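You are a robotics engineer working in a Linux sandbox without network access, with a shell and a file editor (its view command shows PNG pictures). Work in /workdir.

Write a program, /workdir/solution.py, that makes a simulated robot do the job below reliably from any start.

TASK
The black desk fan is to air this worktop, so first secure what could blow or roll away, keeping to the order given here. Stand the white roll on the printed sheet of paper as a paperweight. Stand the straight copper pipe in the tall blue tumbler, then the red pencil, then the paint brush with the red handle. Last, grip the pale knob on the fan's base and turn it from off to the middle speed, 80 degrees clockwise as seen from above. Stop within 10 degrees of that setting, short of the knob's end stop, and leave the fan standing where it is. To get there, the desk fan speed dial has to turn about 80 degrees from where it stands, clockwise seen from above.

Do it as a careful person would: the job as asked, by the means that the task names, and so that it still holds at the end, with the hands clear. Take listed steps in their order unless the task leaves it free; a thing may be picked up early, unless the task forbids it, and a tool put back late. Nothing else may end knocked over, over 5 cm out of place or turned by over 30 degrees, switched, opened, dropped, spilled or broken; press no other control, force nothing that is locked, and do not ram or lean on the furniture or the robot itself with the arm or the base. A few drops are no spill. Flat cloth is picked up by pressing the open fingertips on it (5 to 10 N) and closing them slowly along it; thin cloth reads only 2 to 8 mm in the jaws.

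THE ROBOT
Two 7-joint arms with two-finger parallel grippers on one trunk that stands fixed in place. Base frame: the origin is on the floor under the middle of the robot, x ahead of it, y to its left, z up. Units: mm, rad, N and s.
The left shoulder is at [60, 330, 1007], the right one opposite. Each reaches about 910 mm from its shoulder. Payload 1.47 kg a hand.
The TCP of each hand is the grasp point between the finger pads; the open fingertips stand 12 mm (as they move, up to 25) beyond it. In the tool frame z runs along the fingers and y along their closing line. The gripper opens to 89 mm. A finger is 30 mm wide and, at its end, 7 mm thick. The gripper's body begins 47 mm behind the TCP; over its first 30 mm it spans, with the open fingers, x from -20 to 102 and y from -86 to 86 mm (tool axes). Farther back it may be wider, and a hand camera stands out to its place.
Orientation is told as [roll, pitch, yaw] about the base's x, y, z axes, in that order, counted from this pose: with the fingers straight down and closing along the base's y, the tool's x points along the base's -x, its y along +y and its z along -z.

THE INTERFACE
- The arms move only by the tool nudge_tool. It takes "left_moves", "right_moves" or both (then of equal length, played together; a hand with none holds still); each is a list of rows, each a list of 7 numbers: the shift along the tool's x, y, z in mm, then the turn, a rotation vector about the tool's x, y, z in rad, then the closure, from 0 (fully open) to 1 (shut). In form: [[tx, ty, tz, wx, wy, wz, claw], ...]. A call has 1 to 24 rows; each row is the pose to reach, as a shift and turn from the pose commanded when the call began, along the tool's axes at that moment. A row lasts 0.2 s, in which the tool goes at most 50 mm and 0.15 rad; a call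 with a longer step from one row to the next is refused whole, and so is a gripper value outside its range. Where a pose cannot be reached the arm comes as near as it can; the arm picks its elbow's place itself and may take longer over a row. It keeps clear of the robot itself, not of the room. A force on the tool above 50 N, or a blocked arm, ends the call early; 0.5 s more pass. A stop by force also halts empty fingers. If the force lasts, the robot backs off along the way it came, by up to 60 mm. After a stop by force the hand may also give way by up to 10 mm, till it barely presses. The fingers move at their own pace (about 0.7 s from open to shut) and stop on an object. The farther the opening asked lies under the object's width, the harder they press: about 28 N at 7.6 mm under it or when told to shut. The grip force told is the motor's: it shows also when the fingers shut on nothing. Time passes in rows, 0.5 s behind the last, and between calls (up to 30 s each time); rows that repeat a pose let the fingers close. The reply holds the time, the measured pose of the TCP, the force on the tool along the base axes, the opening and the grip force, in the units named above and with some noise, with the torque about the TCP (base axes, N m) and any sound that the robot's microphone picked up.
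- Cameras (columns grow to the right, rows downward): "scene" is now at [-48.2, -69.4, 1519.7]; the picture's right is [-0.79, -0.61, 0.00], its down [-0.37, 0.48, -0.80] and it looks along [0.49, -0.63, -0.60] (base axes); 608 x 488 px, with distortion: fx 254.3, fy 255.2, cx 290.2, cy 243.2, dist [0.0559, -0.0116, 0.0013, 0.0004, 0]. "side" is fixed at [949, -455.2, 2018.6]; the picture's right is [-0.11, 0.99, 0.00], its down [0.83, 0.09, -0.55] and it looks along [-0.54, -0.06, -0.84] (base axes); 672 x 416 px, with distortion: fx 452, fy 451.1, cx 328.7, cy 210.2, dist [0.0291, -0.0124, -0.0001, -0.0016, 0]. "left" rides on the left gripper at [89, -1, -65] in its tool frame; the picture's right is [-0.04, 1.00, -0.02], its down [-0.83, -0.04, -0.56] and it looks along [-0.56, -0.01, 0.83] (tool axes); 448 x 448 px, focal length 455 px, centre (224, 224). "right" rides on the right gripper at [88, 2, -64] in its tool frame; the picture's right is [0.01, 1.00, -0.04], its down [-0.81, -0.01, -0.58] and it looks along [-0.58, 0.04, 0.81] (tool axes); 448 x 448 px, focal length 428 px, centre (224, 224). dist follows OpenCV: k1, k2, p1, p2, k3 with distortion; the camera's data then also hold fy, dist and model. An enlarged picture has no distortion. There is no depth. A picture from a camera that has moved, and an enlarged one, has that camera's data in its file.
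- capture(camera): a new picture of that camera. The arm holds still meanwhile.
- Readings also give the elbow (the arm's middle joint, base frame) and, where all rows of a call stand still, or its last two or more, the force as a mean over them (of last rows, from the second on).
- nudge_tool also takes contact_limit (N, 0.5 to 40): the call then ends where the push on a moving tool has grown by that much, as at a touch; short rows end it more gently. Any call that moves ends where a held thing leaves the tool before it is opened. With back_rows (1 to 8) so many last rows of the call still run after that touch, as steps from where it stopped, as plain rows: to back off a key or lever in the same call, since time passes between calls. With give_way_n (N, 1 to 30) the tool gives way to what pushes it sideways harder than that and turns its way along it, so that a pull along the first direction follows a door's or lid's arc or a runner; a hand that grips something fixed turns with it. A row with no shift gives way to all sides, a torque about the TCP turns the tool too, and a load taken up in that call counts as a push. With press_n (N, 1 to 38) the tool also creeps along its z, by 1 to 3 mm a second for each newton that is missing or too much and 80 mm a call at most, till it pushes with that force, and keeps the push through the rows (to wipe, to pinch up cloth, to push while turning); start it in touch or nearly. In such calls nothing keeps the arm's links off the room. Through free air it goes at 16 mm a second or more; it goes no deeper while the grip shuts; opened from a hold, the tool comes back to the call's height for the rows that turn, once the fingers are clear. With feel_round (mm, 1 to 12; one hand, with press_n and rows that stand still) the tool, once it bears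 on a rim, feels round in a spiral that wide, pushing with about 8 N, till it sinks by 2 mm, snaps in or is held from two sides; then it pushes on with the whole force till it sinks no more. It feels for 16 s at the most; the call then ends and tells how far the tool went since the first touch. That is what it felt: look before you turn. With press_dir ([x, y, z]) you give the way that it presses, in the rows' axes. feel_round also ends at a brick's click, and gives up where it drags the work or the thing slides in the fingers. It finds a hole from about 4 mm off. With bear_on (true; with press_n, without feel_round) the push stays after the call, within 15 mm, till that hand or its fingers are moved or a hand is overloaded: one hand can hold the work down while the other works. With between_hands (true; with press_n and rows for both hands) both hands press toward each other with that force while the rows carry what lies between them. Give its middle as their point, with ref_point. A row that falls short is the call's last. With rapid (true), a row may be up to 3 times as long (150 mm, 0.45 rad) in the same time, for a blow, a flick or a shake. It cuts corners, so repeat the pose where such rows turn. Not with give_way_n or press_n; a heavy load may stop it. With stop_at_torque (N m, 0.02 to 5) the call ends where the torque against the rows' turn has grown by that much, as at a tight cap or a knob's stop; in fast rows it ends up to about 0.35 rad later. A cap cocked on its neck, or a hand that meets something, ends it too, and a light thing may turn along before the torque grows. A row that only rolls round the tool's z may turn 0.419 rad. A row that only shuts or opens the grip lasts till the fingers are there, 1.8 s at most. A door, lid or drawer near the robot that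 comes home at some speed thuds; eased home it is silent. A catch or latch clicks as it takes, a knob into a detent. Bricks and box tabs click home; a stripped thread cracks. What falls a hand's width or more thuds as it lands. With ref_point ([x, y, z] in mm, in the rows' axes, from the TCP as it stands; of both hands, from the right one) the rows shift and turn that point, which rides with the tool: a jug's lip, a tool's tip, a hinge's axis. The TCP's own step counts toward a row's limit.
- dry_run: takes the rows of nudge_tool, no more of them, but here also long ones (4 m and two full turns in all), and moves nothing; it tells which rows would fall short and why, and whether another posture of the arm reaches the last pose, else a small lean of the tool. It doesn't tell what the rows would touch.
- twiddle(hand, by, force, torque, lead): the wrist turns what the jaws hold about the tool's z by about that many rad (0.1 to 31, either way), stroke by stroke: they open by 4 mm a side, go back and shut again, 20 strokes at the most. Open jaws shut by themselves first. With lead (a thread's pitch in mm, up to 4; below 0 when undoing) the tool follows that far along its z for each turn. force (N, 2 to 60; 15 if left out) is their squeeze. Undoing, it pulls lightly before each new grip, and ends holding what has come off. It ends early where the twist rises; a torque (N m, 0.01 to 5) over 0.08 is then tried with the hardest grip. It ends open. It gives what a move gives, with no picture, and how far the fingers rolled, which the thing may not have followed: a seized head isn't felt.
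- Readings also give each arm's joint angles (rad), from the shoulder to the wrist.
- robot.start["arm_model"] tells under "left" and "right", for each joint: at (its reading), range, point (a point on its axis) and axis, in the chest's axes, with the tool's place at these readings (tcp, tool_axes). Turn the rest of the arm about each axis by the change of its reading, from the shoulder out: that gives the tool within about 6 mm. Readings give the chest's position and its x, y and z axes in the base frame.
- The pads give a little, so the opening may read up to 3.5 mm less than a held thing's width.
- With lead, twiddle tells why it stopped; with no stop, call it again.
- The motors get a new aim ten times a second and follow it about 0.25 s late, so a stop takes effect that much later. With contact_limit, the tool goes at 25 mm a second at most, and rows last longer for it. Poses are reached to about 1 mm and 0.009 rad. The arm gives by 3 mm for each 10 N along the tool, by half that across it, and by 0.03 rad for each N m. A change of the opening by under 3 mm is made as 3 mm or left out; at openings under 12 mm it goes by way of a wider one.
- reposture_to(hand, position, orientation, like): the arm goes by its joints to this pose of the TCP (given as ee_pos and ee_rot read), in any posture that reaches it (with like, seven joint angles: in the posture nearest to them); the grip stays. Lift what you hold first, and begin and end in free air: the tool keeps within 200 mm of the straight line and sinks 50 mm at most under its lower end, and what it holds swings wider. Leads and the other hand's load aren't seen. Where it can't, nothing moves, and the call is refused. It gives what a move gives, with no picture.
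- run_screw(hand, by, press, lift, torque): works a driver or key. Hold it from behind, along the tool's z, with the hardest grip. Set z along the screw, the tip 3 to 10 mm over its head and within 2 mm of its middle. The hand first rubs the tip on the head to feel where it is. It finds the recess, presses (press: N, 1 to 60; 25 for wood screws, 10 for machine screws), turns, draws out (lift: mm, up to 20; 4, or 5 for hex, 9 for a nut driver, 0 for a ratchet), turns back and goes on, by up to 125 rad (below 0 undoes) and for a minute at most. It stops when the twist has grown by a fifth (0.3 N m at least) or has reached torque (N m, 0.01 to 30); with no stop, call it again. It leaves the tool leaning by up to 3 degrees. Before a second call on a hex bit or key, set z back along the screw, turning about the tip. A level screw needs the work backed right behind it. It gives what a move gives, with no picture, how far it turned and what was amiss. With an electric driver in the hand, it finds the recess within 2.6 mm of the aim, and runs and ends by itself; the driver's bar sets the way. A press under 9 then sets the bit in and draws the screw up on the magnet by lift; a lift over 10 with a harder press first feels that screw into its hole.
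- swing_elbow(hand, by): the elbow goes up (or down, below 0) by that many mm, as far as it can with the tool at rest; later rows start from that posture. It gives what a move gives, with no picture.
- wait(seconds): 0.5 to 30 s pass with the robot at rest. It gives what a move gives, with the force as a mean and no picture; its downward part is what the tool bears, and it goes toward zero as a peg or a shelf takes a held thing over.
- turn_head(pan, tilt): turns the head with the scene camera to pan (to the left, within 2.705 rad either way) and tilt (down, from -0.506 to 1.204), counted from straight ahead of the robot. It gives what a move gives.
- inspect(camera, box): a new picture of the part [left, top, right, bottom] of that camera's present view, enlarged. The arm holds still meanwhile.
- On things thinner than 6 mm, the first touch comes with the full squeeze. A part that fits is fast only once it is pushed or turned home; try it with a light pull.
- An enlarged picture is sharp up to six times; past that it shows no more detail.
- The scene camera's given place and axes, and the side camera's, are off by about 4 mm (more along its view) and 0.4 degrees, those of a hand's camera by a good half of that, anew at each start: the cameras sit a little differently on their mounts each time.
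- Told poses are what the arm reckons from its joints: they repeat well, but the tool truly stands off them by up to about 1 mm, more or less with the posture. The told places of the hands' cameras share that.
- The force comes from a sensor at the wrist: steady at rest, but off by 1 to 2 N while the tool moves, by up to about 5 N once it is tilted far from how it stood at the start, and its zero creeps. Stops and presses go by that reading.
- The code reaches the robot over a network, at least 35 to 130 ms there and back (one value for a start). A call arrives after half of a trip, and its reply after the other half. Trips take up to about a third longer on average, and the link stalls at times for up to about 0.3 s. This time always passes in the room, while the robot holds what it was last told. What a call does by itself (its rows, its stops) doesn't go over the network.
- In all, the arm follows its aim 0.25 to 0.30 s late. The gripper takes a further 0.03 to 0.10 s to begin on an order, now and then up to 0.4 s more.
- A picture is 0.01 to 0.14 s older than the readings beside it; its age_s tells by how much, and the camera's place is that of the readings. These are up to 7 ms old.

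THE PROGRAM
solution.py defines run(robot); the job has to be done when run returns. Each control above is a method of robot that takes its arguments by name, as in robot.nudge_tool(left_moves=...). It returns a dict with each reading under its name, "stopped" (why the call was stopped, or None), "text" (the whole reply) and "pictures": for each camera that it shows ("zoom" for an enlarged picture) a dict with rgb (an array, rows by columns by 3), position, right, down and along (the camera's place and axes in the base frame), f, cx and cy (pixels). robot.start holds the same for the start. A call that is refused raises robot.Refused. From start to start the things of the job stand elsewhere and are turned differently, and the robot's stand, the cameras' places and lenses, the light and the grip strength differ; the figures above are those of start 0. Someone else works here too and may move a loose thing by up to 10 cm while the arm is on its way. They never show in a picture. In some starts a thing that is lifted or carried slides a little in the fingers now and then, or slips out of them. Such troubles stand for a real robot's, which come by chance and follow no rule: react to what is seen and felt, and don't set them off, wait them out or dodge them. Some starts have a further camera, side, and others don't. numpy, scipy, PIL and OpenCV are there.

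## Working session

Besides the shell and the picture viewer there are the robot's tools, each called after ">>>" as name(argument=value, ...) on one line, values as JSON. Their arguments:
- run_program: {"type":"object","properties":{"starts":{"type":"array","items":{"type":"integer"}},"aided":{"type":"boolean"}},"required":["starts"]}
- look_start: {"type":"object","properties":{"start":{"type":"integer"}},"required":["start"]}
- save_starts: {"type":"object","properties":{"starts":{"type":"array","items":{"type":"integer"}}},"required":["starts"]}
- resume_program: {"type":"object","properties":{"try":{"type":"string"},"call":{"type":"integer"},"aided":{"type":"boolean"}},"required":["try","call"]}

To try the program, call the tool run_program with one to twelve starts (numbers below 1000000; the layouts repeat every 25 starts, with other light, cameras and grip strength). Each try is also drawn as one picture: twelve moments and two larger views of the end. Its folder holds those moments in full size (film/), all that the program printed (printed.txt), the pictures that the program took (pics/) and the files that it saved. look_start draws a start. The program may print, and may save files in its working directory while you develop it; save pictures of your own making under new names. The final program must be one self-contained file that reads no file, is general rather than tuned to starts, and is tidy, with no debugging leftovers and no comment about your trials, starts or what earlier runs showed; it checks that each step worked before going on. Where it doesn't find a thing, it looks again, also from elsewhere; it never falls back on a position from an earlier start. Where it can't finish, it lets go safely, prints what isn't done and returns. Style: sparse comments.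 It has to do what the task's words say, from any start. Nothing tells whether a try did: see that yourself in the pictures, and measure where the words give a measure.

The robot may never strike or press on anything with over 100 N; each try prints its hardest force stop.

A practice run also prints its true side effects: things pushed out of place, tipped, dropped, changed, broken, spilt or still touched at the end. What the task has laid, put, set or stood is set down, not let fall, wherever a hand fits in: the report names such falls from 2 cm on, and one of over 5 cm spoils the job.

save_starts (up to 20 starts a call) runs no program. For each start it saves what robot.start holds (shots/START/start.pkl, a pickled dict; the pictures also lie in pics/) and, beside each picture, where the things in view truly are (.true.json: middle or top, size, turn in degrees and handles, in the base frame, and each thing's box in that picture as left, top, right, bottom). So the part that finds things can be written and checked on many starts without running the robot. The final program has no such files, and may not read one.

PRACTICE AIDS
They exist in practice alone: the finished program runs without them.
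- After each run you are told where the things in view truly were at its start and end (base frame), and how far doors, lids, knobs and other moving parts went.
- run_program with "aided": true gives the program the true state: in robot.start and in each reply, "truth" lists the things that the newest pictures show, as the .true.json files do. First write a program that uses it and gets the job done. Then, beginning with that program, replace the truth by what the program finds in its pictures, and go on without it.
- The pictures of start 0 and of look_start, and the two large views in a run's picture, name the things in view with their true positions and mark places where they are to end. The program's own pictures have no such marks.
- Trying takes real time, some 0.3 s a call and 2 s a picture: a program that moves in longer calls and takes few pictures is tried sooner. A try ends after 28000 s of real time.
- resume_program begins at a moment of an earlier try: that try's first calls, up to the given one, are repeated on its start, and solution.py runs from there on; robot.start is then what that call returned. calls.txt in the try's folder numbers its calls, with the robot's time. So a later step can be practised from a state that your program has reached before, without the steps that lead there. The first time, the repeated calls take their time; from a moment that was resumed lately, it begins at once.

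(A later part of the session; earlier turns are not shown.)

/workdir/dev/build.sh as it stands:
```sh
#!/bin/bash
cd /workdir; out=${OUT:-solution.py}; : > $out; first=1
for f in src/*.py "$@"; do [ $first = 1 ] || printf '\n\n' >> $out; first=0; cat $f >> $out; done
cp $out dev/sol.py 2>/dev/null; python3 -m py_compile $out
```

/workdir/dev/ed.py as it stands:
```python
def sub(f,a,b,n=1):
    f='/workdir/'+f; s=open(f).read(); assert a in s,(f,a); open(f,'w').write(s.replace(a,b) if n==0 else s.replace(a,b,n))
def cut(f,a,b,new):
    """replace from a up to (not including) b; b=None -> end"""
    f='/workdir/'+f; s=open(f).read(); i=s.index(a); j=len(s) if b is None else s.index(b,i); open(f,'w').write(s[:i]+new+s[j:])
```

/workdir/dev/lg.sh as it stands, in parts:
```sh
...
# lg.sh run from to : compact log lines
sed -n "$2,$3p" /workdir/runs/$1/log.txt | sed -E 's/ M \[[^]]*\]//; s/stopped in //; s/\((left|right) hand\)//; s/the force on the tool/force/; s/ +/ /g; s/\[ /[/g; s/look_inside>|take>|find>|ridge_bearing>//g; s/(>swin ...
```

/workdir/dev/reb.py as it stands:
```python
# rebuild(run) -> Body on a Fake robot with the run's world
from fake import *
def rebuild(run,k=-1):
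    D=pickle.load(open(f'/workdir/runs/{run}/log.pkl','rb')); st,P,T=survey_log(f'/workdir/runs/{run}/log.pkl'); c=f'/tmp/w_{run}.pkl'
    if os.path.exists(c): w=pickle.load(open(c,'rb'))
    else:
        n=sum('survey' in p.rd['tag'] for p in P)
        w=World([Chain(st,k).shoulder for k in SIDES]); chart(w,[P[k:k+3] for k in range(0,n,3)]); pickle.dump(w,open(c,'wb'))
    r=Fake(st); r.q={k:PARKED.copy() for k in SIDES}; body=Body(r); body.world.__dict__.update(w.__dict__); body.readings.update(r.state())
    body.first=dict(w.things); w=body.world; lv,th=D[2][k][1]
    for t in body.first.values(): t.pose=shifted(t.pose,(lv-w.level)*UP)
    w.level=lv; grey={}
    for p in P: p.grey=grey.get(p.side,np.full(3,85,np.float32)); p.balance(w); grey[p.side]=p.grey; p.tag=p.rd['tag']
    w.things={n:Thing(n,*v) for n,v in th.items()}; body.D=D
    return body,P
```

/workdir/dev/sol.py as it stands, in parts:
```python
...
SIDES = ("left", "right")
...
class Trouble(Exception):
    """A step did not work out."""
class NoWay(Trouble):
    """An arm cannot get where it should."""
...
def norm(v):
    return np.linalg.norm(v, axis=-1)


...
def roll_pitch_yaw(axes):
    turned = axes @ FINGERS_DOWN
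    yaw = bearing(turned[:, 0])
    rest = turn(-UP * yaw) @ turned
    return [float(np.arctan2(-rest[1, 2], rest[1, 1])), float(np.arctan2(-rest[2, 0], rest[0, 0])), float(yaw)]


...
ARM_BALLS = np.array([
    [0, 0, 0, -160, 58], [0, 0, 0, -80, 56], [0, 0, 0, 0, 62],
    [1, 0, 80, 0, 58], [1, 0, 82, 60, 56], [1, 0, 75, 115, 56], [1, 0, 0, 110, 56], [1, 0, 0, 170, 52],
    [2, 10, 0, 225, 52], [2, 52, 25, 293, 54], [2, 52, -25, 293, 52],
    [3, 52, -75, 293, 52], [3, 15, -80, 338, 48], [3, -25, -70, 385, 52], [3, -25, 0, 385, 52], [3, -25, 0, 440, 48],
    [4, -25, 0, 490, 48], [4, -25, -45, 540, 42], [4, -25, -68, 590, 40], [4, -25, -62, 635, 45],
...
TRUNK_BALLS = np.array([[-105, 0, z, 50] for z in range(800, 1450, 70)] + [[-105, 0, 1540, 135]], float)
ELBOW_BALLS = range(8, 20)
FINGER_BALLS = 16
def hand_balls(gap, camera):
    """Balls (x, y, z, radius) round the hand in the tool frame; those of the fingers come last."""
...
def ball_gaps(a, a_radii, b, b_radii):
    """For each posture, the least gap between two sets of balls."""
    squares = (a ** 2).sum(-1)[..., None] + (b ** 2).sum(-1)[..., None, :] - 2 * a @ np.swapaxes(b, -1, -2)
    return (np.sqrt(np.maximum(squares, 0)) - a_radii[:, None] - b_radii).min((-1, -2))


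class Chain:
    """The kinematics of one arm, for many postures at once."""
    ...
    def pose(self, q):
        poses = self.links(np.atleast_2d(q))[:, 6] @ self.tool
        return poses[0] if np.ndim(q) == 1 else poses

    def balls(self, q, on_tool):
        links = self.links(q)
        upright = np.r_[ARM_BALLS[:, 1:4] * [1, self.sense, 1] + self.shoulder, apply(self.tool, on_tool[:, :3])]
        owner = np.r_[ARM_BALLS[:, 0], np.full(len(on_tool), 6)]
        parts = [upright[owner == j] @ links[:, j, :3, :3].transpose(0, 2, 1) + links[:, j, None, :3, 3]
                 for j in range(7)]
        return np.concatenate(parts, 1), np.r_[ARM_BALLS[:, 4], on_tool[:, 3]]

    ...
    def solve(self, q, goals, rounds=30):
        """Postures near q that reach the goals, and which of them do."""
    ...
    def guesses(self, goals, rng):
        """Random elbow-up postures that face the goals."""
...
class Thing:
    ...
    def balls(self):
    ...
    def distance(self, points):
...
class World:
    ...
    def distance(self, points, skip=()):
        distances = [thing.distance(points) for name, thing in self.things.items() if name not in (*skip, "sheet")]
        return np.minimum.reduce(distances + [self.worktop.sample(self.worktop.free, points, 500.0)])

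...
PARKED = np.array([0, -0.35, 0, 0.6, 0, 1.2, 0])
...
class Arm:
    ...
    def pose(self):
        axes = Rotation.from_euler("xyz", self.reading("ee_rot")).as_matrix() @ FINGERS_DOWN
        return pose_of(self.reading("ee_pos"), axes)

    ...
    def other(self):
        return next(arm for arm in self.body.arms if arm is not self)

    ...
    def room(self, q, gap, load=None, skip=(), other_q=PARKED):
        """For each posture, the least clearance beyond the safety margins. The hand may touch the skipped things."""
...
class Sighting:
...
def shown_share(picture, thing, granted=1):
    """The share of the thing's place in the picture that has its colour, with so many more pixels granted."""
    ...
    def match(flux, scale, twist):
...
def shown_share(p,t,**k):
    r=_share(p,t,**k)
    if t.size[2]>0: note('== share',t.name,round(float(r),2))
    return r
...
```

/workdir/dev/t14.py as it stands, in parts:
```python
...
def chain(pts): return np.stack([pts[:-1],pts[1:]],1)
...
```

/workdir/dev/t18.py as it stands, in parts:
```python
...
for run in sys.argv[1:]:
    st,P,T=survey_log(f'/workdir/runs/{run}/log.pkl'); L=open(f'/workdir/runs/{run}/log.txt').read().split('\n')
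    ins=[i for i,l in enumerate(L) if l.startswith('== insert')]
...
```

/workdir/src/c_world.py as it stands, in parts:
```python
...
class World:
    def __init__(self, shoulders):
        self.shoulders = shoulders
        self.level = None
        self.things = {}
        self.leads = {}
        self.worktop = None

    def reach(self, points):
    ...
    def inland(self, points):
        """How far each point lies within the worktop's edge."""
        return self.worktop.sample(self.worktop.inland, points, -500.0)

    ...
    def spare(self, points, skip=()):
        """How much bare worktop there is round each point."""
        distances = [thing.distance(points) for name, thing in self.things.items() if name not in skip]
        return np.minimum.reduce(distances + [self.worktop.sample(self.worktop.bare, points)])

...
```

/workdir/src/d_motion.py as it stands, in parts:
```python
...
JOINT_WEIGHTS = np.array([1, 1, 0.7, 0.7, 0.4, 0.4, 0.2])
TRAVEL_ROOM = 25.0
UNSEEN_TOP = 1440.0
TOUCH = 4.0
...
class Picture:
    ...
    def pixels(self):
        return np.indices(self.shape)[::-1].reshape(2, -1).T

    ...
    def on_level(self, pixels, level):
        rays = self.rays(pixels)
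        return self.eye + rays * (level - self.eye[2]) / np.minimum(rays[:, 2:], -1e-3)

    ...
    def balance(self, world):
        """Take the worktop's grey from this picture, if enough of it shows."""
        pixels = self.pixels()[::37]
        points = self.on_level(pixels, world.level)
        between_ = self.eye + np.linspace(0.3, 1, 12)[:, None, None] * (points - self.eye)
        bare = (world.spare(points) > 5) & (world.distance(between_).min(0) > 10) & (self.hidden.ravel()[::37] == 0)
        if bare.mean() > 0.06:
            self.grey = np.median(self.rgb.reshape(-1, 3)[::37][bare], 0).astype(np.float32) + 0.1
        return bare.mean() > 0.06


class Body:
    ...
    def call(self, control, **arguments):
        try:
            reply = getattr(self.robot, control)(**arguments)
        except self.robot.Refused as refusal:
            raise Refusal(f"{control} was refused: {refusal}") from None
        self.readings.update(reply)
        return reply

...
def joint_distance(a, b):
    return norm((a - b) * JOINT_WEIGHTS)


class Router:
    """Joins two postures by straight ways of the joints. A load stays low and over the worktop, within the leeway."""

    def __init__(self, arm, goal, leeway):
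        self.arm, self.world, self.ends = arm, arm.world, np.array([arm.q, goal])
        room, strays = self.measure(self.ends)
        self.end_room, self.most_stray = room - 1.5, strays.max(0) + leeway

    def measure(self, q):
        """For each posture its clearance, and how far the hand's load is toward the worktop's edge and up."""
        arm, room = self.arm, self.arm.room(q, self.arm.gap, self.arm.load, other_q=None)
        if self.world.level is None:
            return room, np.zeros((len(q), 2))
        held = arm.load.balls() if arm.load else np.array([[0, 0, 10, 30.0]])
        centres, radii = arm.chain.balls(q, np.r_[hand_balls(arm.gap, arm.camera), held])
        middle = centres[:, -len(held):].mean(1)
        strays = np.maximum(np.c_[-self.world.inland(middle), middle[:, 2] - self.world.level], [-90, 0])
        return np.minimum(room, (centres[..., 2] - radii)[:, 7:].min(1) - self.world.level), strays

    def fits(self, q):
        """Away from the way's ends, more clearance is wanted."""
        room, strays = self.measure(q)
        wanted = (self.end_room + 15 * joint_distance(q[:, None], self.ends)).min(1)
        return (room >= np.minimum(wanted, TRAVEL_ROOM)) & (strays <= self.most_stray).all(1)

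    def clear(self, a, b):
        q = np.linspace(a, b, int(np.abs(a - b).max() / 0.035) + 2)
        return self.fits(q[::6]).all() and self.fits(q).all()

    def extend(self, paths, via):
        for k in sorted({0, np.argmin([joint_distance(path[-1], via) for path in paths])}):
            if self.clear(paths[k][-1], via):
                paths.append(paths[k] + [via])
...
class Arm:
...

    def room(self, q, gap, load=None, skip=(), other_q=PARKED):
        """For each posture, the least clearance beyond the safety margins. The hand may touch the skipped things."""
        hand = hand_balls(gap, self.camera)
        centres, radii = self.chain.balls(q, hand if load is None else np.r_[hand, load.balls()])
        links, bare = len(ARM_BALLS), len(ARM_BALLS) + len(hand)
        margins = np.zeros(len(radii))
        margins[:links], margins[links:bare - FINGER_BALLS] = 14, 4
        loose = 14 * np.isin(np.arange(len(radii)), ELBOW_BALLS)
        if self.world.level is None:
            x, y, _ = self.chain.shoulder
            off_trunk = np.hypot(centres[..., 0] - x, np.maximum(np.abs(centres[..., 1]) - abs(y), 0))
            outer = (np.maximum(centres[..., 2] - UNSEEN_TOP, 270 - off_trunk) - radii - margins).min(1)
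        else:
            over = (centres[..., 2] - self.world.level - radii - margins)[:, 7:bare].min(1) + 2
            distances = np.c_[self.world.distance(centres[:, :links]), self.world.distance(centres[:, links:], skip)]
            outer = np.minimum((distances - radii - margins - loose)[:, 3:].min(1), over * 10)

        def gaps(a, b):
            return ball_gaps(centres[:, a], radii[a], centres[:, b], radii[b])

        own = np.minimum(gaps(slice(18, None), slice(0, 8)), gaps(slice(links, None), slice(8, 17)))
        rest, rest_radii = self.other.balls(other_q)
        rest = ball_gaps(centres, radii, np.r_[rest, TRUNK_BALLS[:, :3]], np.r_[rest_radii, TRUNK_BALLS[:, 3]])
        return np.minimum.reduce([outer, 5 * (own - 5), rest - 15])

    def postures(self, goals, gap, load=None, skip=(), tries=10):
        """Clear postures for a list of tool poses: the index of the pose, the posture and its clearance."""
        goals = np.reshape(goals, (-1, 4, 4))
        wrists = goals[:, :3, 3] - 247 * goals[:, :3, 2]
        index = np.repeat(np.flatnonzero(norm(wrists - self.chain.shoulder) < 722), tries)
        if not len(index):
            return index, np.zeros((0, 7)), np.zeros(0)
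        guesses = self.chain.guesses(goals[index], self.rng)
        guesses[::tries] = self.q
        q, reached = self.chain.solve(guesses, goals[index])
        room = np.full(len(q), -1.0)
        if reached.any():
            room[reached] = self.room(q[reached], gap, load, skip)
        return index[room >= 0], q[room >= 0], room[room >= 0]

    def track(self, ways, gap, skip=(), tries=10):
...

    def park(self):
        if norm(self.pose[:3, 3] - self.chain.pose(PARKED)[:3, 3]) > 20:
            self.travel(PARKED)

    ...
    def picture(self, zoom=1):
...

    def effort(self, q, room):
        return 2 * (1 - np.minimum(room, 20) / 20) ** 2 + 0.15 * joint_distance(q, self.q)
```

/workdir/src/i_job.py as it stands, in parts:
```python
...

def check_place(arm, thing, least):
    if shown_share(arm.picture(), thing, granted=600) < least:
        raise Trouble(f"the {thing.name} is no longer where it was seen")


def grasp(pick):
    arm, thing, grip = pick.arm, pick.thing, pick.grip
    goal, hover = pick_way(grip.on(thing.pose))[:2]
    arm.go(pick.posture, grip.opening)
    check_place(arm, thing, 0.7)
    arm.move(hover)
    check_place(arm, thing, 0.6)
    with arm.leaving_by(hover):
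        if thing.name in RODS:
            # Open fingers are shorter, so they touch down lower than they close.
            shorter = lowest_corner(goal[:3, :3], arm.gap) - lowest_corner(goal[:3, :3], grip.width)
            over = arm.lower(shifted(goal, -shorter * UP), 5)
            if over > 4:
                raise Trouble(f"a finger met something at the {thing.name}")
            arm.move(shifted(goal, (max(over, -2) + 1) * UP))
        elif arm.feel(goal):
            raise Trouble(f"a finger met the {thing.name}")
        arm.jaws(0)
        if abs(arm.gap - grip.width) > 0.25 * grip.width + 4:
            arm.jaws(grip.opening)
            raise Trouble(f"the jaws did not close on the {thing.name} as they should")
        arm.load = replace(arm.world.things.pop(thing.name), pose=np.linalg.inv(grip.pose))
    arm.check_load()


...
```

View /workdir/pics/t.png

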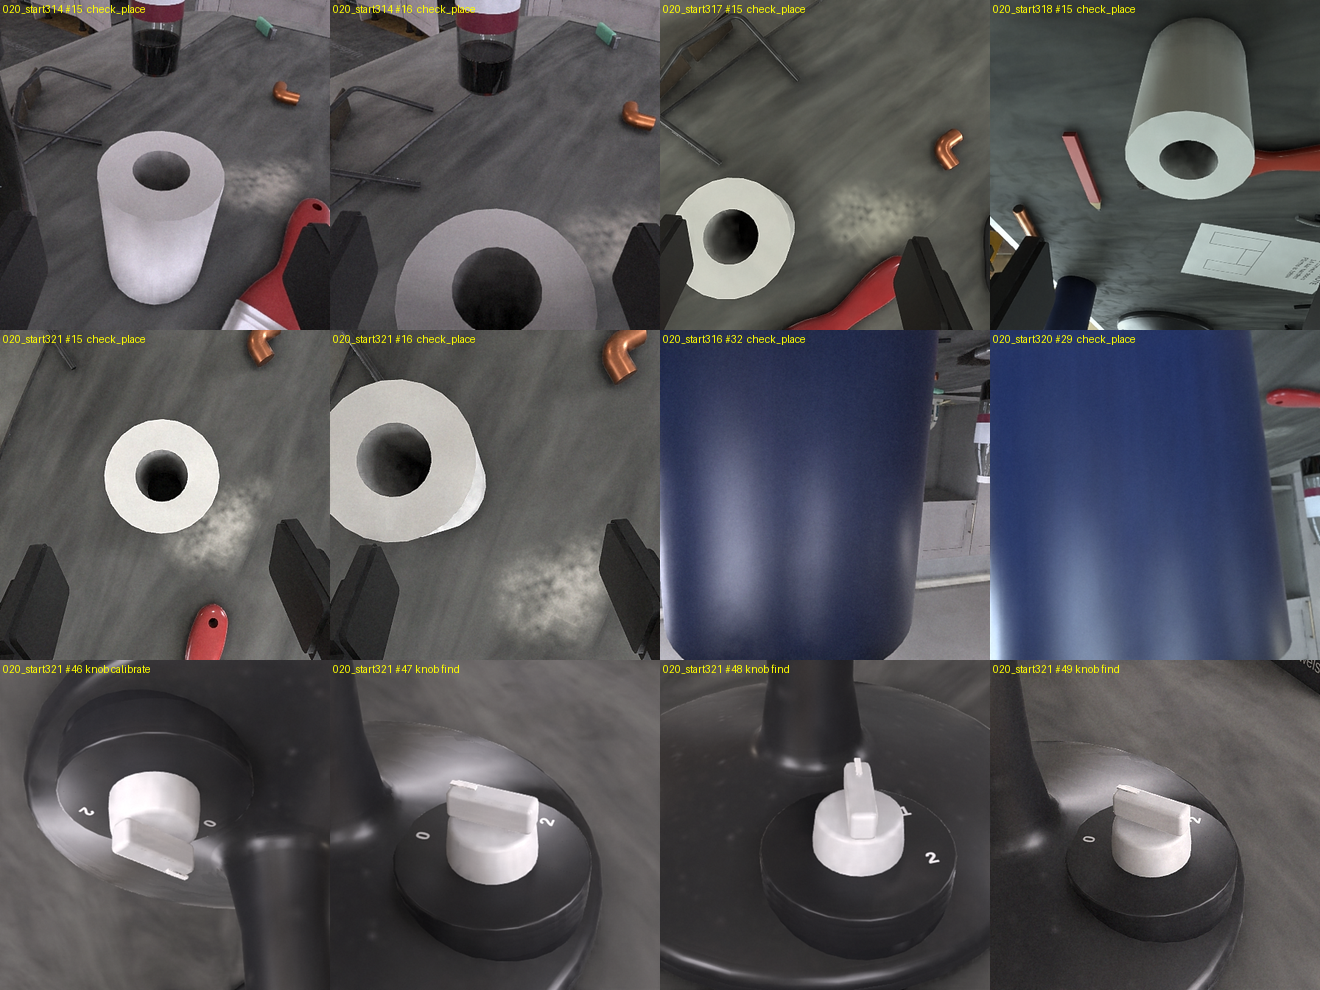

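```bash
cd /workdir && dev/build.sh && cd dev && cat > t21.py <<'E'
from reb import *
np.set_printoptions(precision=2,suppress=True,linewidth=200)
body,P=rebuild('020_start321',-2); C={c[0]:c for c in body.D[3]}; arm=body.arms[1]; w=body.world
print(list(w.things), body.D[2][-2][0])
for a,b in ((168,169),(169,170)):
    q0=np.array(C[a][2]['right'][0]); q1=np.array(C[b][2]['right'][0]); like=np.array(C[b][4]); print(q0,like,q1-like)
    for g in (like,q1):
        q=np.linspace(q0,g,13); print(arm.room(q,54.))
    c,r=arm.chain.balls(q,hand_balls(54,arm.camera))
    for n in ('fan','knob'):
        d=w.things[n].distance(c)-r; print(n,d.min(1),d.argmin(1))
import glob
for f in sorted(glob.glob('../runs/020*/log.pkl')):
    D=pickle.load(open(f,'rb')); dev=[]; ch={s:Chain(D[0],s) for s in SIDES}
    for c in D[3]:
        if c[4] is not None:
            s=min(SIDES,key=lambda s:norm(np.array(c[2][s][0])-c[4])); b=ch[s].balls(np.array([c[2][s][0],c[4]]),np.zeros((1,4)))[0]
            dev.append((round(float(norm(b[0]-b[1]).max())),c[0]))
    print(f[8:20],len(dev),np.percentile([d[0] for d in dev],[50,90]),sorted(dev)[-4:])
E
python3 t21.py
```

```text
['sheet', 'tumbler', 'fan', 'knob', 'roll', 'contents'] 173
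[ 0.28  0.55  0.57  1.85  0.68 -0.88 -0.78] [ 0.18  0.76  0.45  1.35  0.9   0.08 -1.23] [-0.02  0.    0.02  0.01 -0.05 -0.    0.03]
[-51.83 -31.09 -10.73   9.26  24.34  12.86   4.15  -3.54 -10.27 -16.08 -21.01 -25.06 -28.24]
[-51.83 -30.46  -9.49  11.07  25.38  13.31   4.26  -3.54 -10.36 -16.23 -21.14 -25.09 -28.01]
fan [68.93 69.4  57.65 45.35 34.65 25.74 18.01 11.22  5.41  0.6  -3.18 -5.95 -7.69] [54 54 48 48 48 48 48 48 48 48 48 48 48]
knob [ 82.14  65.95  51.74  39.5   25.38  13.31   4.26  -3.54 -10.36 -16.23 -21.14 -25.09 -28.01] [48 48 48 54 54 54 54 54 54 54 54 54 54]
[ 0.16  0.77  0.47  1.36  0.85  0.08 -1.2 ] [ 0.08  0.98  0.32  0.85  1.12  1.04 -1.68] [-0.    0.    0.02 -0.   -0.02 -0.01  0.  ]
[-28.01 -29.98 -31.06 -31.35 -30.93 -28.19 -23.27 -17.4  -12.29  -8.34  -3.46   2.43   9.66]
[-28.01 -30.12 -31.38 -31.84 -31.45 -27.53 -22.61 -16.79 -13.1   -9.16  -4.28   1.6    8.81]
fan [-7.69 -8.37 -7.88 -6.25 -3.53  0.22  4.72  7.33 12.93 20.28 28.8  38.2  48.07] [48 48 48 48 48 48 49 49 49 49 49 49 48]
knob [-28.01 -30.12 -31.38 -31.84 -31.45 -27.53 -22.61 -16.79 -13.1   -9.16  -4.28   1.6    8.81] [54 54 54 54 54 54 54 54 48 48 48 48 48]
020_start311 63 [3. 7.] [(9, 2), (11, 151), (11, 161), (21, 162)]
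020_start312 68 [3.  7.3] [(10, 37), (10, 60), (10, 172), (11, 169)]
020_start314 51 [2. 7.] [(8, 11), (8, 18), (8, 24), (12, 2)]
020_start315 58 [ 4.  10.9] [(15, 99), (16, 128), (17, 60), (17, 127)]
020_start316 91 [3. 9.] [(13, 97), (13, 139), (17, 140), (155, 65)]
020_start317 64 [4. 8.] [(8, 179), (11, 163), (15, 182), (22, 40)]
020_start318 69 [3.  8.2] [(13, 84), (14, 5), (16, 17), (19, 23)]
020_start319 115 [3. 7.] [(11, 2), (12, 37), (17, 107), (18, 138)]
020_start320 68 [ 3.  12.6] [(20, 117), (21, 193), (72, 129), (127, 40)]
020_start321 72 [ 3.  10.8] [(17, 48), (23, 108), (82, 166), (384, 131)]
020_start322 61 [3. 7.] [(9, 153), (10, 11), (31, 122), (56, 121)]
020_start323 62 [3. 7.] [(8, 51), (9, 3), (10, 91), (11, 137)]
```

```bash
cd /workdir/dev && cat > t22.py <<'E'
from reb import *
np.set_printoptions(precision=2,suppress=True,linewidth=200)
import glob
for f in sorted(glob.glob(f'../runs/{sys.argv[1]}*/log.pkl')):
    D=pickle.load(open(f,'rb')); ch={s:Chain(D[0],s) for s in SIDES}; L=open(f[:-3]+'txt').read().split('\n')
    for p,c in zip(D[3],D[3][1:]):
        if c[4] is not None:
            s=min(SIDES,key=lambda s:norm(np.array(c[2][s][0])-c[4])); b=ch[s].balls(np.array([c[2][s][0],c[4]]),np.zeros((1,4)))[0]
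            d=norm(b[0]-b[1])
            if d.max()>20 and d[-1]<5:
                prev=[x for x in D[3][:c[0]-1] if x[2][s][0] is not None][-1]
                print(f[8:20],c[0],round(d.max()),d.argmin(),[l[:50] for l in L if l.startswith(f'  {c[0]} t')]); print('   from',np.array(prev[2][s][0]),'\n   like',np.array(c[4]),'\n   got ',np.array(c[2][s][0]))
E
python3 t22.py 020
```

```text
020_start311 162 21 0 ['  162 t317.6 repos r stroke>approach_knob>swing [ ']
   from [ 1.22 -0.48 -0.67  2.47 -1.32  0.69 -1.55] 
   like [ 1.23 -0.87 -1.05  2.59 -1.76  0.54 -1.91] 
   got  [ 1.19 -0.81 -1.03  2.58 -1.74  0.48 -1.89]
020_start316 65 155 0 ['  65 t116.3 repos l take>grasp>swing>swing [ 388.8']
   from [-0.57 -0.46  0.21  1.82 -0.19  1.73  1.31] 
   like [-1.   -0.52  0.08  2.16 -1.27  0.21  1.32] 
   got  [-2.05 -0.65  0.7   1.8  -2.23 -0.45  2.65]
020_start317 40 22 0 ['  40 t68.0 repos l find>calibrate>face>swing [ 546']
   from [-0.63 -0.23  0.15  1.86  0.58  0.77 -0.85] 
   like [-0.17  0.04 -0.23  1.33  0.1   1.54  2.64] 
   got  [-0.44  0.04  0.06  1.33  0.09  1.54  2.65]
020_start320 40 127 0 ['  40 t64.0 repos l find>calibrate>face>swing>swing']
   from [-0.96  0.67  1.7   1.33 -1.    1.67 -1.5 ] 
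   like [-1.03  1.11  2.37  1.32 -1.42  2.16 -2.24] 
   got  [-1.39  0.72  2.01  1.37 -0.87  1.74 -2.4 ]
020_start320 117 20 0 ['  117 t218.4 repos l take>find>face>swing [ 519.9 ']
   from [-0.76  0.59  1.98  1.15 -1.15  2.02  1.08] 
   like [-1.16  0.56  1.59  1.35 -1.29  2.1   1.87] 
   got  [-1.16  0.48  1.5   1.35 -1.21  2.04  1.85]
020_start320 193 21 0 ['  193 t375.9 repos r ridge_bearing>find>face>swing']
   from [ 1.88  1.11 -1.47  1.99  0.28 -0.1   0.87] 
   like [ 1.7   0.99 -1.45  2.03 -0.13 -0.17  0.85] 
   got  [ 1.7   1.   -1.41  2.03  0.1  -0.17  0.65]
020_start321 108 23 0 ['  108 t192.5 repos l insert>swing [ 507.4  252.1 1']
   from [-0.49 -0.03  0.27  1.23  0.65  1.65  1.48] 
   like [-0.75  0.06  0.56  1.13  0.72  1.88  1.82] 
   got  [-0.48  0.05  0.27  1.13  0.74  1.89  1.8 ]
020_start321 166 82 0 ['  166 t314.8 repos r ridge_bearing>find>face>swing']
   from [ 0.51  0.65 -0.29  1.24  0.69  0.45  1.47] 
   like [ 0.89  0.48 -0.22  1.92  0.58 -0.72 -0.34] 
   got  [ 0.28  0.55  0.57  1.85  0.68 -0.88 -0.78]
020_start322 121 56 0 ['  121 t215.2 repos r insert>swing [ 211.9 -939.4 1']
   from [ 1.45 -0.87 -1.82  1.47 -0.97  1.21  0.46] 
   like [ 0.43 -0.91 -1.14  1.7  -1.34  0.74 -1.65] 
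   got  [ 0.31 -0.72 -1.22  1.72 -1.1   0.56 -1.73]
020_start322 122 31 0 ['  122 t216.6 repos r insert>swing [ 161.9 -878.5 1']
   from [ 0.31 -0.72 -1.22  1.72 -1.1   0.56 -1.73] 
   like [-0.05 -0.79 -0.92  2.   -1.47  0.68 -2.21] 
   got  [-0.15 -0.7  -0.9   2.   -1.37  0.59 -2.23]
```

```bash
cd /workdir/dev && cat > t23.py <<'E'
from reb import *
np.set_printoptions(precision=1,suppress=True,linewidth=200)
for run,n,s in (('020_start316',65,0),('020_start320',40,0),('020_start321',166,1),('020_start322',121,1)):
    body,P=rebuild(run,-2 if n==166 else -1); C={c[0]:c for c in body.D[3]}; arm=body.arms[s]; w=body.world
    if n<100: w.things=body.first
    q=np.array([C[n][4],C[n][2][arm.side][0]])
    c,r=arm.chain.balls(q,hand_balls(89,arm.camera)); print(run,n,'pan',body.readings['head pan, tilt'])
    g=lambda a,b: ball_gaps(c[:,a],r[a],c[:,b],r[b])
    oc,orr=arm.other.balls(PARKED)
    d=w.distance(c)-r
    print('  self',g(slice(18,None),slice(0,8)),g(slice(25,None),slice(8,17)),'other',ball_gaps(c,r,oc,orr),'trunk',ball_gaps(c,r,TRUNK_BALLS[:,:3],TRUNK_BALLS[:,3]),'world',d[:,3:].min(1),d[:,3:].argmin(1)+3,'table',(c[...,2]-r-w.level)[:,7:].min(1),(c[...,2]-r-w.level)[:,7:].argmin(1)+7)
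    print('  fan',(w.things['fan'].distance(c)-r).min(1),'elbow',c[:,10].ravel(),'wrist',c[:,21].ravel())
E
python3 t23.py
```

```text
020_start316 65 pan [0.663, 0.675]
  self [266.6 236.6] [151.4 116.4] other [382.  382.5] trunk [160.3 194.5] world [187.8 137.4] [38  3] table [148.2 136.2] [7 7]
  fan [355.  353.1] elbow [ -11.3  257.8 1288.   134.1  219.5 1274.3] wrist [ 214.4  524.  1360.2  272.7  506.8 1434.6]
020_start320 40 pan [0.634, 0.703]
  self [279.4 283.7] [101.7 133.8] other [427.3 455.3] trunk [256.9 256.9] world [ 96.4 111.7] [11 54] table [ 68.6 121.3] [7 7]
  fan [185.  184.9] elbow [ 236.9  520.1 1154.5  151.   510.  1227.1] wrist [ 435.6  464.7 1446.6  428.   454.3 1443.5]
020_start321 166 pan [0.649, 0.483]
  self [262.3 256.1] [95.7 81.5] other [335.6 321.8] trunk [175.  182.9] world [70.2 70. ] [54 54] table [14.   6.8] [19 19]
  fan [70.2 70. ] elbow [ 198.8 -217.1 1245.9  252.4 -267.8 1226.7] wrist [ 424.4  -48.1 1040.   416.2  -16.6 1048.5]
020_start322 121 pan [-1.133, 0.752]
  self [321.2 319.7] [161.5 160. ] other [392.2 388.5] trunk [180.7 178.3] world [118.8 118.7] [54 54] table [154.2 177.6] [7 7]
  fan [138.8 139. ] elbow [-127.8 -478.1 1186.1 -111.  -445.1 1223.3] wrist [  55.  -737.4 1349.1   58.8 -733.4 1345.1]
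```

```bash
cd /workdir && grep -c REFUSED runs/020*/log.txt runs/017*/log.txt | tr '\n' ' ' | sed 's/runs\///g; s/\/log.txt//g'; grep -h REFUSED runs/020*/log.txt | cut -c1-220 | head; grep -h -B2 -A2 '^  65 t' runs/020_start316/log.txt | cut -c1-120;  cd dev; cat > t24.py <<'E'
from reb import *
np.set_printoptions(precision=2,suppress=True,linewidth=200)
import glob
R=[]
for f in sorted(glob.glob(f'../runs/020*/log.pkl')):
    D=pickle.load(open(f,'rb')); ch={s:Chain(D[0],s) for s in SIDES}
    for c in D[3]:
        if c[4] is not None:
            s=min(SIDES,key=lambda s:norm(np.array(c[2][s][0])-c[4])); got=np.array(c[2][s][0]); like=np.array(c[4])
            if norm(ch[s].pose(got)[:3,3]-ch[s].pose(like)[:3,3])<8: R.append(np.r_[norm(got-like),like,got-like])
R=np.array(R); print(np.percentile(R[:,0],[10,25,50,75,90,97,99]))
pk=norm(R[:,1:8]-PARKED)<1e-6; print('parked',np.sort(R[pk,0])[::6])
E
python3 t24.py
```

```text
020_start311:1 020_start312:1 020_start314:0 020_start315:2 020_start316:2 020_start317:1 020_start318:0 020_start319:2 020_start320:4 020_start321:1 020_start322:0 020_start323:1 017_start300:1 017_start301:0 017_start302:1 017_start303:0 017_start304:1 017_start305:1 017_start306:1 017_start307:2 017_start308:0 017_start309:0 017_start310:0 017_start313:1    REFUSED insert>swing reposture_to was refused: it found no way there; nothing moved
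   REFUSED take>set_down>swing reposture_to was refused: it found no way there; nothing moved
   REFUSED insert>swing reposture_to was refused: it found no way there; nothing moved
   REFUSED insert>swing>swing reposture_to was refused: it found no way there; nothing moved
   REFUSED insert>swing reposture_to was refused: it found no way there; nothing moved
   REFUSED insert>swing>swing reposture_to was refused: it found no way there; nothing moved
   REFUSED insert>swing reposture_to was refused: it found no way there; nothing moved
   REFUSED set_down>swing reposture_to was refused: it found no way there; nothing moved
   REFUSED insert>swing reposture_to was refused: it found no way there; nothing moved
   REFUSED insert>swing reposture_to was refused: it found no way there; nothing moved
== plan_pick [] left tilt 45 u along 48 skew 0.0 open 41 cost 3.9  cpu2
  64 t113.0 nudge l take>grasp>jaws [ 351.7  480.7 1202.5] F [-0.5 -0.2 -0.1] M [0.03, -0.06, -0.02] g 40.9  
  65 t116.3 repos l take>grasp>swing>swing [ 388.8  713.1 1328.5] F [-1.   0.  -0.1] M [-0.03, -0.04, -0.2] g 40.9  
  66 t118.6 repos l take>grasp>swing>swing [ 256.1  469.8 1075.9] F [0.5 0.3 0.4] M [-0.04, 0.08, -0.11] g 40.9  
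   PIC 21 left  check_place
[0.01 0.02 0.04 0.07 0.11 0.19 0.31]
parked [0.01 0.01 0.01 0.02 0.02 0.02 0.02 0.03 0.03 0.04 0.06 0.09]
```

```bash
cd /workdir
cd dev && python3 - <<'E'
from ed import *
f='src/d_motion.py'
sub(f,'''TRAVEL_ROOM = 25.0
''','''# Clearances go in fives: links from the room, hand from things, hand over the worktop, arm from itself, from the rest.
AMPLE_ROOM = np.array([100.0, 30, 2, 6, 30])
TRAVEL_ROOM = np.array([45.0, 25, 25, 5, 25])
''')
sub(f,'''        pixels = self.pixels()[::37]
        points = self.on_level(pixels, world.level)
        between_ = self.eye + np.linspace(0.3, 1, 12)[:, None, None] * (points - self.eye)
        bare = (world.spare(points) > 5) & (world.distance(between_).min(0) > 10) & (self.hidden.ravel()[::37] == 0)
        if bare.mean() > 0.06:
            self.grey = np.median(self.rgb.reshape(-1, 3)[::37][bare], 0).astype(np.float32) + 0.1
''','''        points = self.on_level(self.pixels()[::97], world.level)
        sights = self.eye + np.linspace(0, 1, 40)[:, None, None] * (points - self.eye)
        bare = (world.spare(points) > 5) & (world.distance(sights).min(0) > 10) & (self.hidden.ravel()[::97] == 0)
        if bare.mean() > 0.06:
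            self.grey = np.median(self.rgb.reshape(-1, 3)[::97][bare], 0).astype(np.float32) + 0.1
''')
cut(f,'class Router:','    def clear(self, a, b):','''class Router:
    """Joins two postures by straight ways of the joints. A load stays low and over the worktop, within the leeway."""

    def __init__(self, arm, goal, leeway, caution):
        self.arm, self.world, self.ends = arm, arm.world, np.array([arm.q, goal])
        room = self.room(self.ends)
        self.end_room, self.midway_room = np.minimum(room - 1.5, 0.7 * caution * room), caution * TRAVEL_ROOM
        self.most_stray = self.strays(self.ends).max(0) + leeway

    def room(self, q):
        return self.arm.room(q, self.arm.gap, self.arm.load, other_q=None)

    def strays(self, q):
        """For each posture, how far the load is toward the worktop's edge and up."""
        if not self.arm.load:
            return np.zeros((len(q), 2))
        middle = (self.arm.chain.pose(q) @ np.r_[self.arm.load.middle, 1])[:, :3]
        return np.maximum(np.c_[-self.world.inland(middle), middle[:, 2] - self.world.level], [-90, 0])

    def fits(self, q):
        """Away from the way's ends, more clearance is wanted."""
        wanted = (self.end_room + 0.6 * self.midway_room * joint_distance(q[:, None], self.ends)[..., None]).min(1)
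        return (self.room(q) >= np.minimum(wanted, self.midway_room)).all(1) & (self.strays(q) <= self.most_stray).all(1)

''')
cut(f,'    def room(self, q, gap, load=None, skip=(), other_q=PARKED):','    def park(self):','''    def room(self, q, gap, load=None, skip=(), other_q=PARKED):
        """For each posture, the five clearances beyond the safety margins. The hand may touch the skipped things."""
        hand = hand_balls(gap, self.camera)
        centres, radii = self.chain.balls(q, hand if load is None else np.r_[hand, load.balls()])
        links, padded = len(ARM_BALLS), radii.copy()
        padded[:links] += 14
        padded[links:links + len(hand) - FINGER_BALLS] += 4
        if self.world.level is None:
            x, y, _ = self.chain.shoulder
            off_trunk = np.hypot(centres[..., 0] - x, np.maximum(np.abs(centres[..., 1]) - abs(y), 0))
            over = beside = np.maximum(centres[..., 2] - UNSEEN_TOP, 270 - off_trunk) - padded
        else:
            over = centres[..., 2] - self.world.level - padded + 2
            beside = np.c_[self.world.distance(centres[:, :links]), self.world.distance(centres[:, links:], skip)] - padded
            beside[:, ELBOW_BALLS] -= 14

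        def gaps(a, b):
            return ball_gaps(centres[:, a], radii[a], centres[:, b], radii[b])

        rest, rest_radii = self.other.balls(other_q)
        return np.c_[np.minimum(beside[:, 3:links].min(1), over[:, 7:links].min(1)),
                     beside[:, links:].min(1),
                     over[:, links:].min(1),
                     np.minimum(gaps(slice(18, None), slice(0, 8)), gaps(slice(links, None), slice(8, 17))) - 5,
                     ball_gaps(centres, radii, np.r_[rest, TRUNK_BALLS[:, :3]], np.r_[rest_radii, TRUNK_BALLS[:, 3]]) - 15]

    def track(self, ways, gap, skip=(), tries=10):
        """For each series of tool poses: its cost (inf if it can't be followed) and the posture at its last pose."""
        ways = np.asarray(ways)
        costs, postures = np.full(len(ways), np.inf), np.zeros((len(ways), 7))
        wrists = ways[:, 0, :3, 3] - 247 * ways[:, 0, :3, 2]
        index = np.repeat(np.flatnonzero(norm(wrists - self.chain.shoulder) < 722), tries)
        q = self.chain.guesses(ways[index, 0], self.rng)
        q[::tries] = self.q
        room, strain = np.ones(len(q)), np.zeros(len(q))
        for k in range(ways.shape[1]):
            onward, reached = self.chain.solve(q, ways[index, k], 8 if k else 30)
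            stride = np.abs(onward - q).max(1) * (k > 0)
            good = reached & (stride < 0.6)
            if not good.any():
                return costs, postures
            room[good] = np.minimum(room[good], (self.room(onward[good], gap, None, skip) / AMPLE_ROOM).min(1))
            strain = np.maximum(strain, self.chain.strain(onward) + 3 * stride ** 2)
            index, q, room, strain = [each[good & (room >= 0)] for each in (index, onward, room, strain)]
        efforts = strain + 2 * (1 - room) ** 3 + 0.15 * joint_distance(q, self.q)
        for k in np.argsort(-efforts):
            costs[index[k]], postures[index[k]] = efforts[k], q[k]
        return costs, postures

    def swing(self, goal, splits=4):
        """Go straight by the joints, in legs that keep the tool near its chord."""
        poses = self.chain.pose(np.linspace(self.q, goal, 13))
        way = poses[:, :3, 3]
        bulge, sag = norm(way - np.linspace(way[0], way[-1], 13)).max(), way[[0, -1], 2].min() - way[:, 2].min()
        if bulge < 130 and sag < 30:
            with suppress(Refusal):
                reply = self.body.call("reposture_to", hand=self.side, position=way[-1].tolist(),
                                       orientation=roll_pitch_yaw(poses[-1, :3, :3]), like=goal.tolist())
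                if reply["stopped"]:
                    raise Trouble(f"the arm was stopped: {reply['stopped']}")
                if norm(self.balls()[0] - self.balls(goal)[0]).max() > 45:
                    raise NoWay("the arm took another posture than planned")
                return
        if not splits:
            raise NoWay("the arm finds no way")
        for leg in ((self.q + goal) / 2, goal):
            self.swing(leg, splits - 1)

    def travel(self, goal):
        for leeway, caution in [(45, 1), (150, 0.8)] * bool(self.load) + [(np.inf, 1), (np.inf, 0.5)]:
            route = Router(self, goal, leeway, caution).route()
            for q in route:
                self.swing(q)
            if route:
                return
        raise NoWay("no clear way for the arm")

''')
cut(f,'\n    def effort(self, q, room):',None,'')
f='src/i_job.py'
cut(f,'def check_place(','def grasp(','''def check_place(arm, thing, least):
    """Glance at the thing. Where a close look has already cleared up a doubt, less of it need show."""
    doubts = sum(norm(place - thing.middle) < 12 for place in arm.world.doubted)
    if shown_share(arm.picture(), thing, granted=600) < least / 3 ** doubts:
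        arm.world.doubted.append(thing.middle)
        raise Trouble(f"the {thing.name} is no longer where it was seen")


''')
sub('src/c_world.py','''        self.leads = {}
''','''        self.leads = {}
        self.doubted = []
''')
E
grep -n 'postures(\|effort(\|\.room(' ../src/*.py; for r in 020_start320 020_start317; do grep -n 'insert' ../runs/$r/log.txt | grep -v repos | sed -E 's/ M \[[^]]*\]//; s/stopped in //; s/ +/ /g' | cut -c1-120 | tail -12; done
```

```text
../src/d_motion.py:103:        room = self.room(self.ends)
../src/d_motion.py:108:        return self.arm.room(q, self.arm.gap, self.arm.load, other_q=None)
../src/d_motion.py:120:        return (self.room(q) >= np.minimum(wanted, self.midway_room)).all(1) & (self.strays(q) <= self.most_stray).all(1)
../src/d_motion.py:230:            room[good] = np.minimum(room[good], (self.room(onward[good], gap, None, skip) / AMPLE_ROOM).min(1))
147:== insert [] None cpu1
175:!! insert [] Trouble the arm was stopped: stopped (left hand): the held thing left the tool; the commanded pose is n
206: 150 t277.6 nudge l insert>feel [ 575.2 219.3 1269.6] F [ 0.3 0. -0.5] g 53.3 
207: 151 t281.2 nudge l insert>feel [ 575.5 219.6 1213.7] F [ 0. 0.2 -0.7] g 53.3 STOP row 15 (left hand): the force on 
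208: 152 t284.5 nudge l insert>leaving_by [ 577.2 233.8 1376.7] F [ 0.5 -0.5 -0.9] g 53.3 
209: 153 t290.1 nudge l insert>feel [ 575.4 219.9 1285. ] F [-0.1 -0.1 1.3] g 53.3 STOP row 24 (left hand): the force on
210: 154 t292.4 nudge l insert>leaving_by [ 572.1 205.6 1374. ] F [ 0.2 0. -0.9] g 53.3 
211: 155 t297.9 nudge l insert>feel [ 575.8 219.8 1266.3] F [-0.1 -0.3 -0.6] g 53.3 
212: 156 t301.4 nudge l insert>feel [ 575.8 220. 1207.3] F [ 0.1 -0.4 1.2] g 53.3 STOP row 14 (left hand): the force on 
215: 158 t303.3 nudge l insert>jaws [ 576.5 219.9 1207.3] F [0.3 0. 0.2] g 73.2 
216: 159 t306.8 nudge l insert>leaving_by [ 567.1 211.3 1374.8] F [ 0.3 0.1 -0.1] g 73.2 
217:== insert [] None cpu1
184: 133 t228.5 nudge l insert>leaving_by [ 444.5 446. 1366.2] F [ 0.1 -0.1 -0.2] g 52.4 
185: 134 t233.4 nudge l insert>feel [ 442. 431.6 1279.4] F [-0.1 0. 0.7] g 52.4 STOP row 22 (left hand): the force on th
186: 135 t235.6 nudge l insert>leaving_by [ 449.5 440.8 1365.4] F [ 0.1 0. -0.4] g 52.4 
187: 136 t241.1 nudge l insert>feel [ 442.3 431.1 1260.9] F [-0.1 0.1 1.5] g 52.4 STOP row 24 (left hand): the force on 
188: 137 t243.4 nudge l insert>leaving_by [ 450.5 431. 1365.1] F [ 0. 0.2 -0.2] g 52.4 
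189: 138 t248.0 nudge l insert>feel [ 442.8 430.3 1282.8] F [0. 0.1 1.4] g 52.4 STOP row 20 (left hand): the force on th
190: 139 t250.0 nudge l insert>leaving_by [ 431.8 435.2 1364.6] F [ 0.2 0.1 -0.1] g 52.4 
191: 140 t255.5 nudge l insert>feel [ 442.1 431. 1255.9] F [-0.6 -0.3 -0.1] g 52.4 
192: 141 t259.7 nudge l insert>feel [ 442.1 432.3 1167.1] F [ 0.1 0. -0.2] g 52.4 
195: 143 t261.2 nudge l insert>jaws [ 442.4 432.4 1167.4] F [-0.2 0.1 0.5] g 73.6 
196: 144 t265.2 nudge l insert>leaving_by [ 438.7 417.7 1364.1] F [ 0. -0.1 0.5] g 73.6 
197:== insert [] None cpu1
```

```bash
cd /workdir && dev/build.sh && cat > dev/ins.py <<'E'
import sys,glob,re
for f in sorted(glob.glob(f'/workdir/runs/{sys.argv[1]}*/log.txt')):
    out=[]; z=None; cur=[]; lv=None
    for l in open(f):
        if '== feel_level' in l: lv=float(l.split()[3])
        m=re.search(r'nudge . (\S+) \[\s*(\S+)\s+(\S+)\s+([\d.]+)',l)
        if '== plan_pick' in l: g=''.join(l.split()[5:7])+'@'+l.split()[8]
        if m and m[1]=='insert>feel': z=f"{float(m[4])-lv:.0f}{'*' if 'STOP' in l else ''}"
        if m and m[1]=='insert>leaving_by' and z: cur.append(z); z=None
        if re.match('(==|!!) insert',l): out.append(g+':'+','.join(cur)+('!' if l[0]=='!' else '')); cur=[]
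    print(f[14:26],' | '.join(out))
E
python3 dev/ins.py 020; cat dev/t18.py; cd dev; python3 t18.py 020_start311 020_start312 020_start315 020_start316 020_start317 020_start318 020_start319 020_start320 020_start321 020_start322 020_start323
```

```text
020_start311 45u@47:180 | 45u@51:183 | 15u@-68:206
020_start312 0d@-43:185 | 45u@47:170 | 0d@-64:192
020_start314 
020_start315 45u@46:175 | 30u@50:183 | 15d@-68:201
020_start316 45u@48:184 | 15u@-52:199! | 45u@-52:186 | 15u@-71:209! | 15u@-69:270*,211
020_start317 30u@48:189 | 45u@52:186 | 0d@-70:321*,321*,302*,324*,209
020_start318 15u@42:173 | 45u@-45:171 | 0d@-60:248*,257*,185
020_start319 45u@44:169 | 45u@-47:171 | 0d@-65:193
020_start320 45u@-50:185 | 30u@54:195 | 30u@-73:! | 30u@-72:252*,323*,246*
020_start321 45u@-49:186 | 45u@52:188 | 0d@-71:! | 0d@-72:213
020_start322 45u@-45:174 | 45u@49:176 | 15u@-65:204
020_start323 0d@49:203 | 45u@52:187 | 15u@-70:215
from reb import *
import re
ims=[]
for run in sys.argv[1:]:
    st,P,T=survey_log(f'/workdir/runs/{run}/log.pkl'); L=open(f'/workdir/runs/{run}/log.txt').read().split('\n')
    ins=[i for i,l in enumerate(L) if l.startswith('== insert')]
    if len(ins)<2: continue
    spots=[np.array(re.findall(r'-?[\d.]+',L[i])[:3],float) for i in ins[:2]]
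    j=next(j for j in range(ins[1],len(L)) if "find ['tumbler']" in L[j]); k=int(next(l for l in L[j::-1] if 'PIC' in l).split()[1])
    v=np.array(re.findall(r'-?\d+\.?\d*',L[j])[:7],float); foot,size=v[:3],v[4:]; p=P[k]
    c=p.project(foot+UP*130); M=np.array([[2.4,0,150-2.4*c[0]],[0,2.4,150-2.4*c[1]]])
    im=cv2.warpAffine((np.clip(p.rgb/np.median(p.rgb,(0,1))/0.9,0,1)**0.6*255).astype(np.uint8),M,(300,300),flags=cv2.INTER_CUBIC)
    for s,col in zip(spots,((255,255,0),(0,255,0))): cv2.circle(im,tuple((M@np.r_[p.project(foot+[s[0],s[1],5]),1]).astype(int).tolist()),3,col,-1)
    g=np.array([[x,y,5] for y in np.linspace(-30,30,100) for x in np.linspace(-30,30,100)]); ax=np.c_[unit(p.axes[:,0]*[1,1,0]),unit(p.axes[:,1]*[1,1,0]),UP]
    px=p.project(foot+g@ax.T); sh=np.log(cv2.GaussianBlur(p.rgb.astype(np.float32),(0,0),1.5)/np.median(p.rgb,(0,1))+.03)
    C=np.array([ndimage.map_coordinates(sh[...,k],px.T[::-1],order=1) for k in range(3)]).T
    ch=norm(C-C.mean(1,keepdims=True))+np.maximum(0,C.mean(1)+1.0); ch[norm(g[:,:2])>.33*size[0]]=.25
    im=np.hstack([cv2.resize(im,(190,190)),cv2.resize(np.repeat((np.clip(ch/.5,0,1)*255).astype(np.uint8).reshape(100,100,1),3,2),(190,190))])
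    cv2.putText(im,run[-3:],(3,15),0,.5,(255,255,255)); ims.append(im)
while len(ims)%4: ims.append(ims[0]*0)
cv2.imwrite('/workdir/pics/t.png',np.vstack([np.hstack(ims[i:i+4]) for i in range(0,len(ims),4)])[...,::-1])Traceback (most recent call last):
  File "/workdir/dev/t18.py", line 13, in <module>
    for s,col in zip(spots,((255,255,0),(0,255,0))): cv2.circle(im,tuple((M@np.r_[p.project(foot+[s[0],s[1],5]),1]).astype(int).tolist()),3,col,-1)
                                                                                                       ~^^^
IndexError: index 1 is out of bounds for axis 0 with size 1
```

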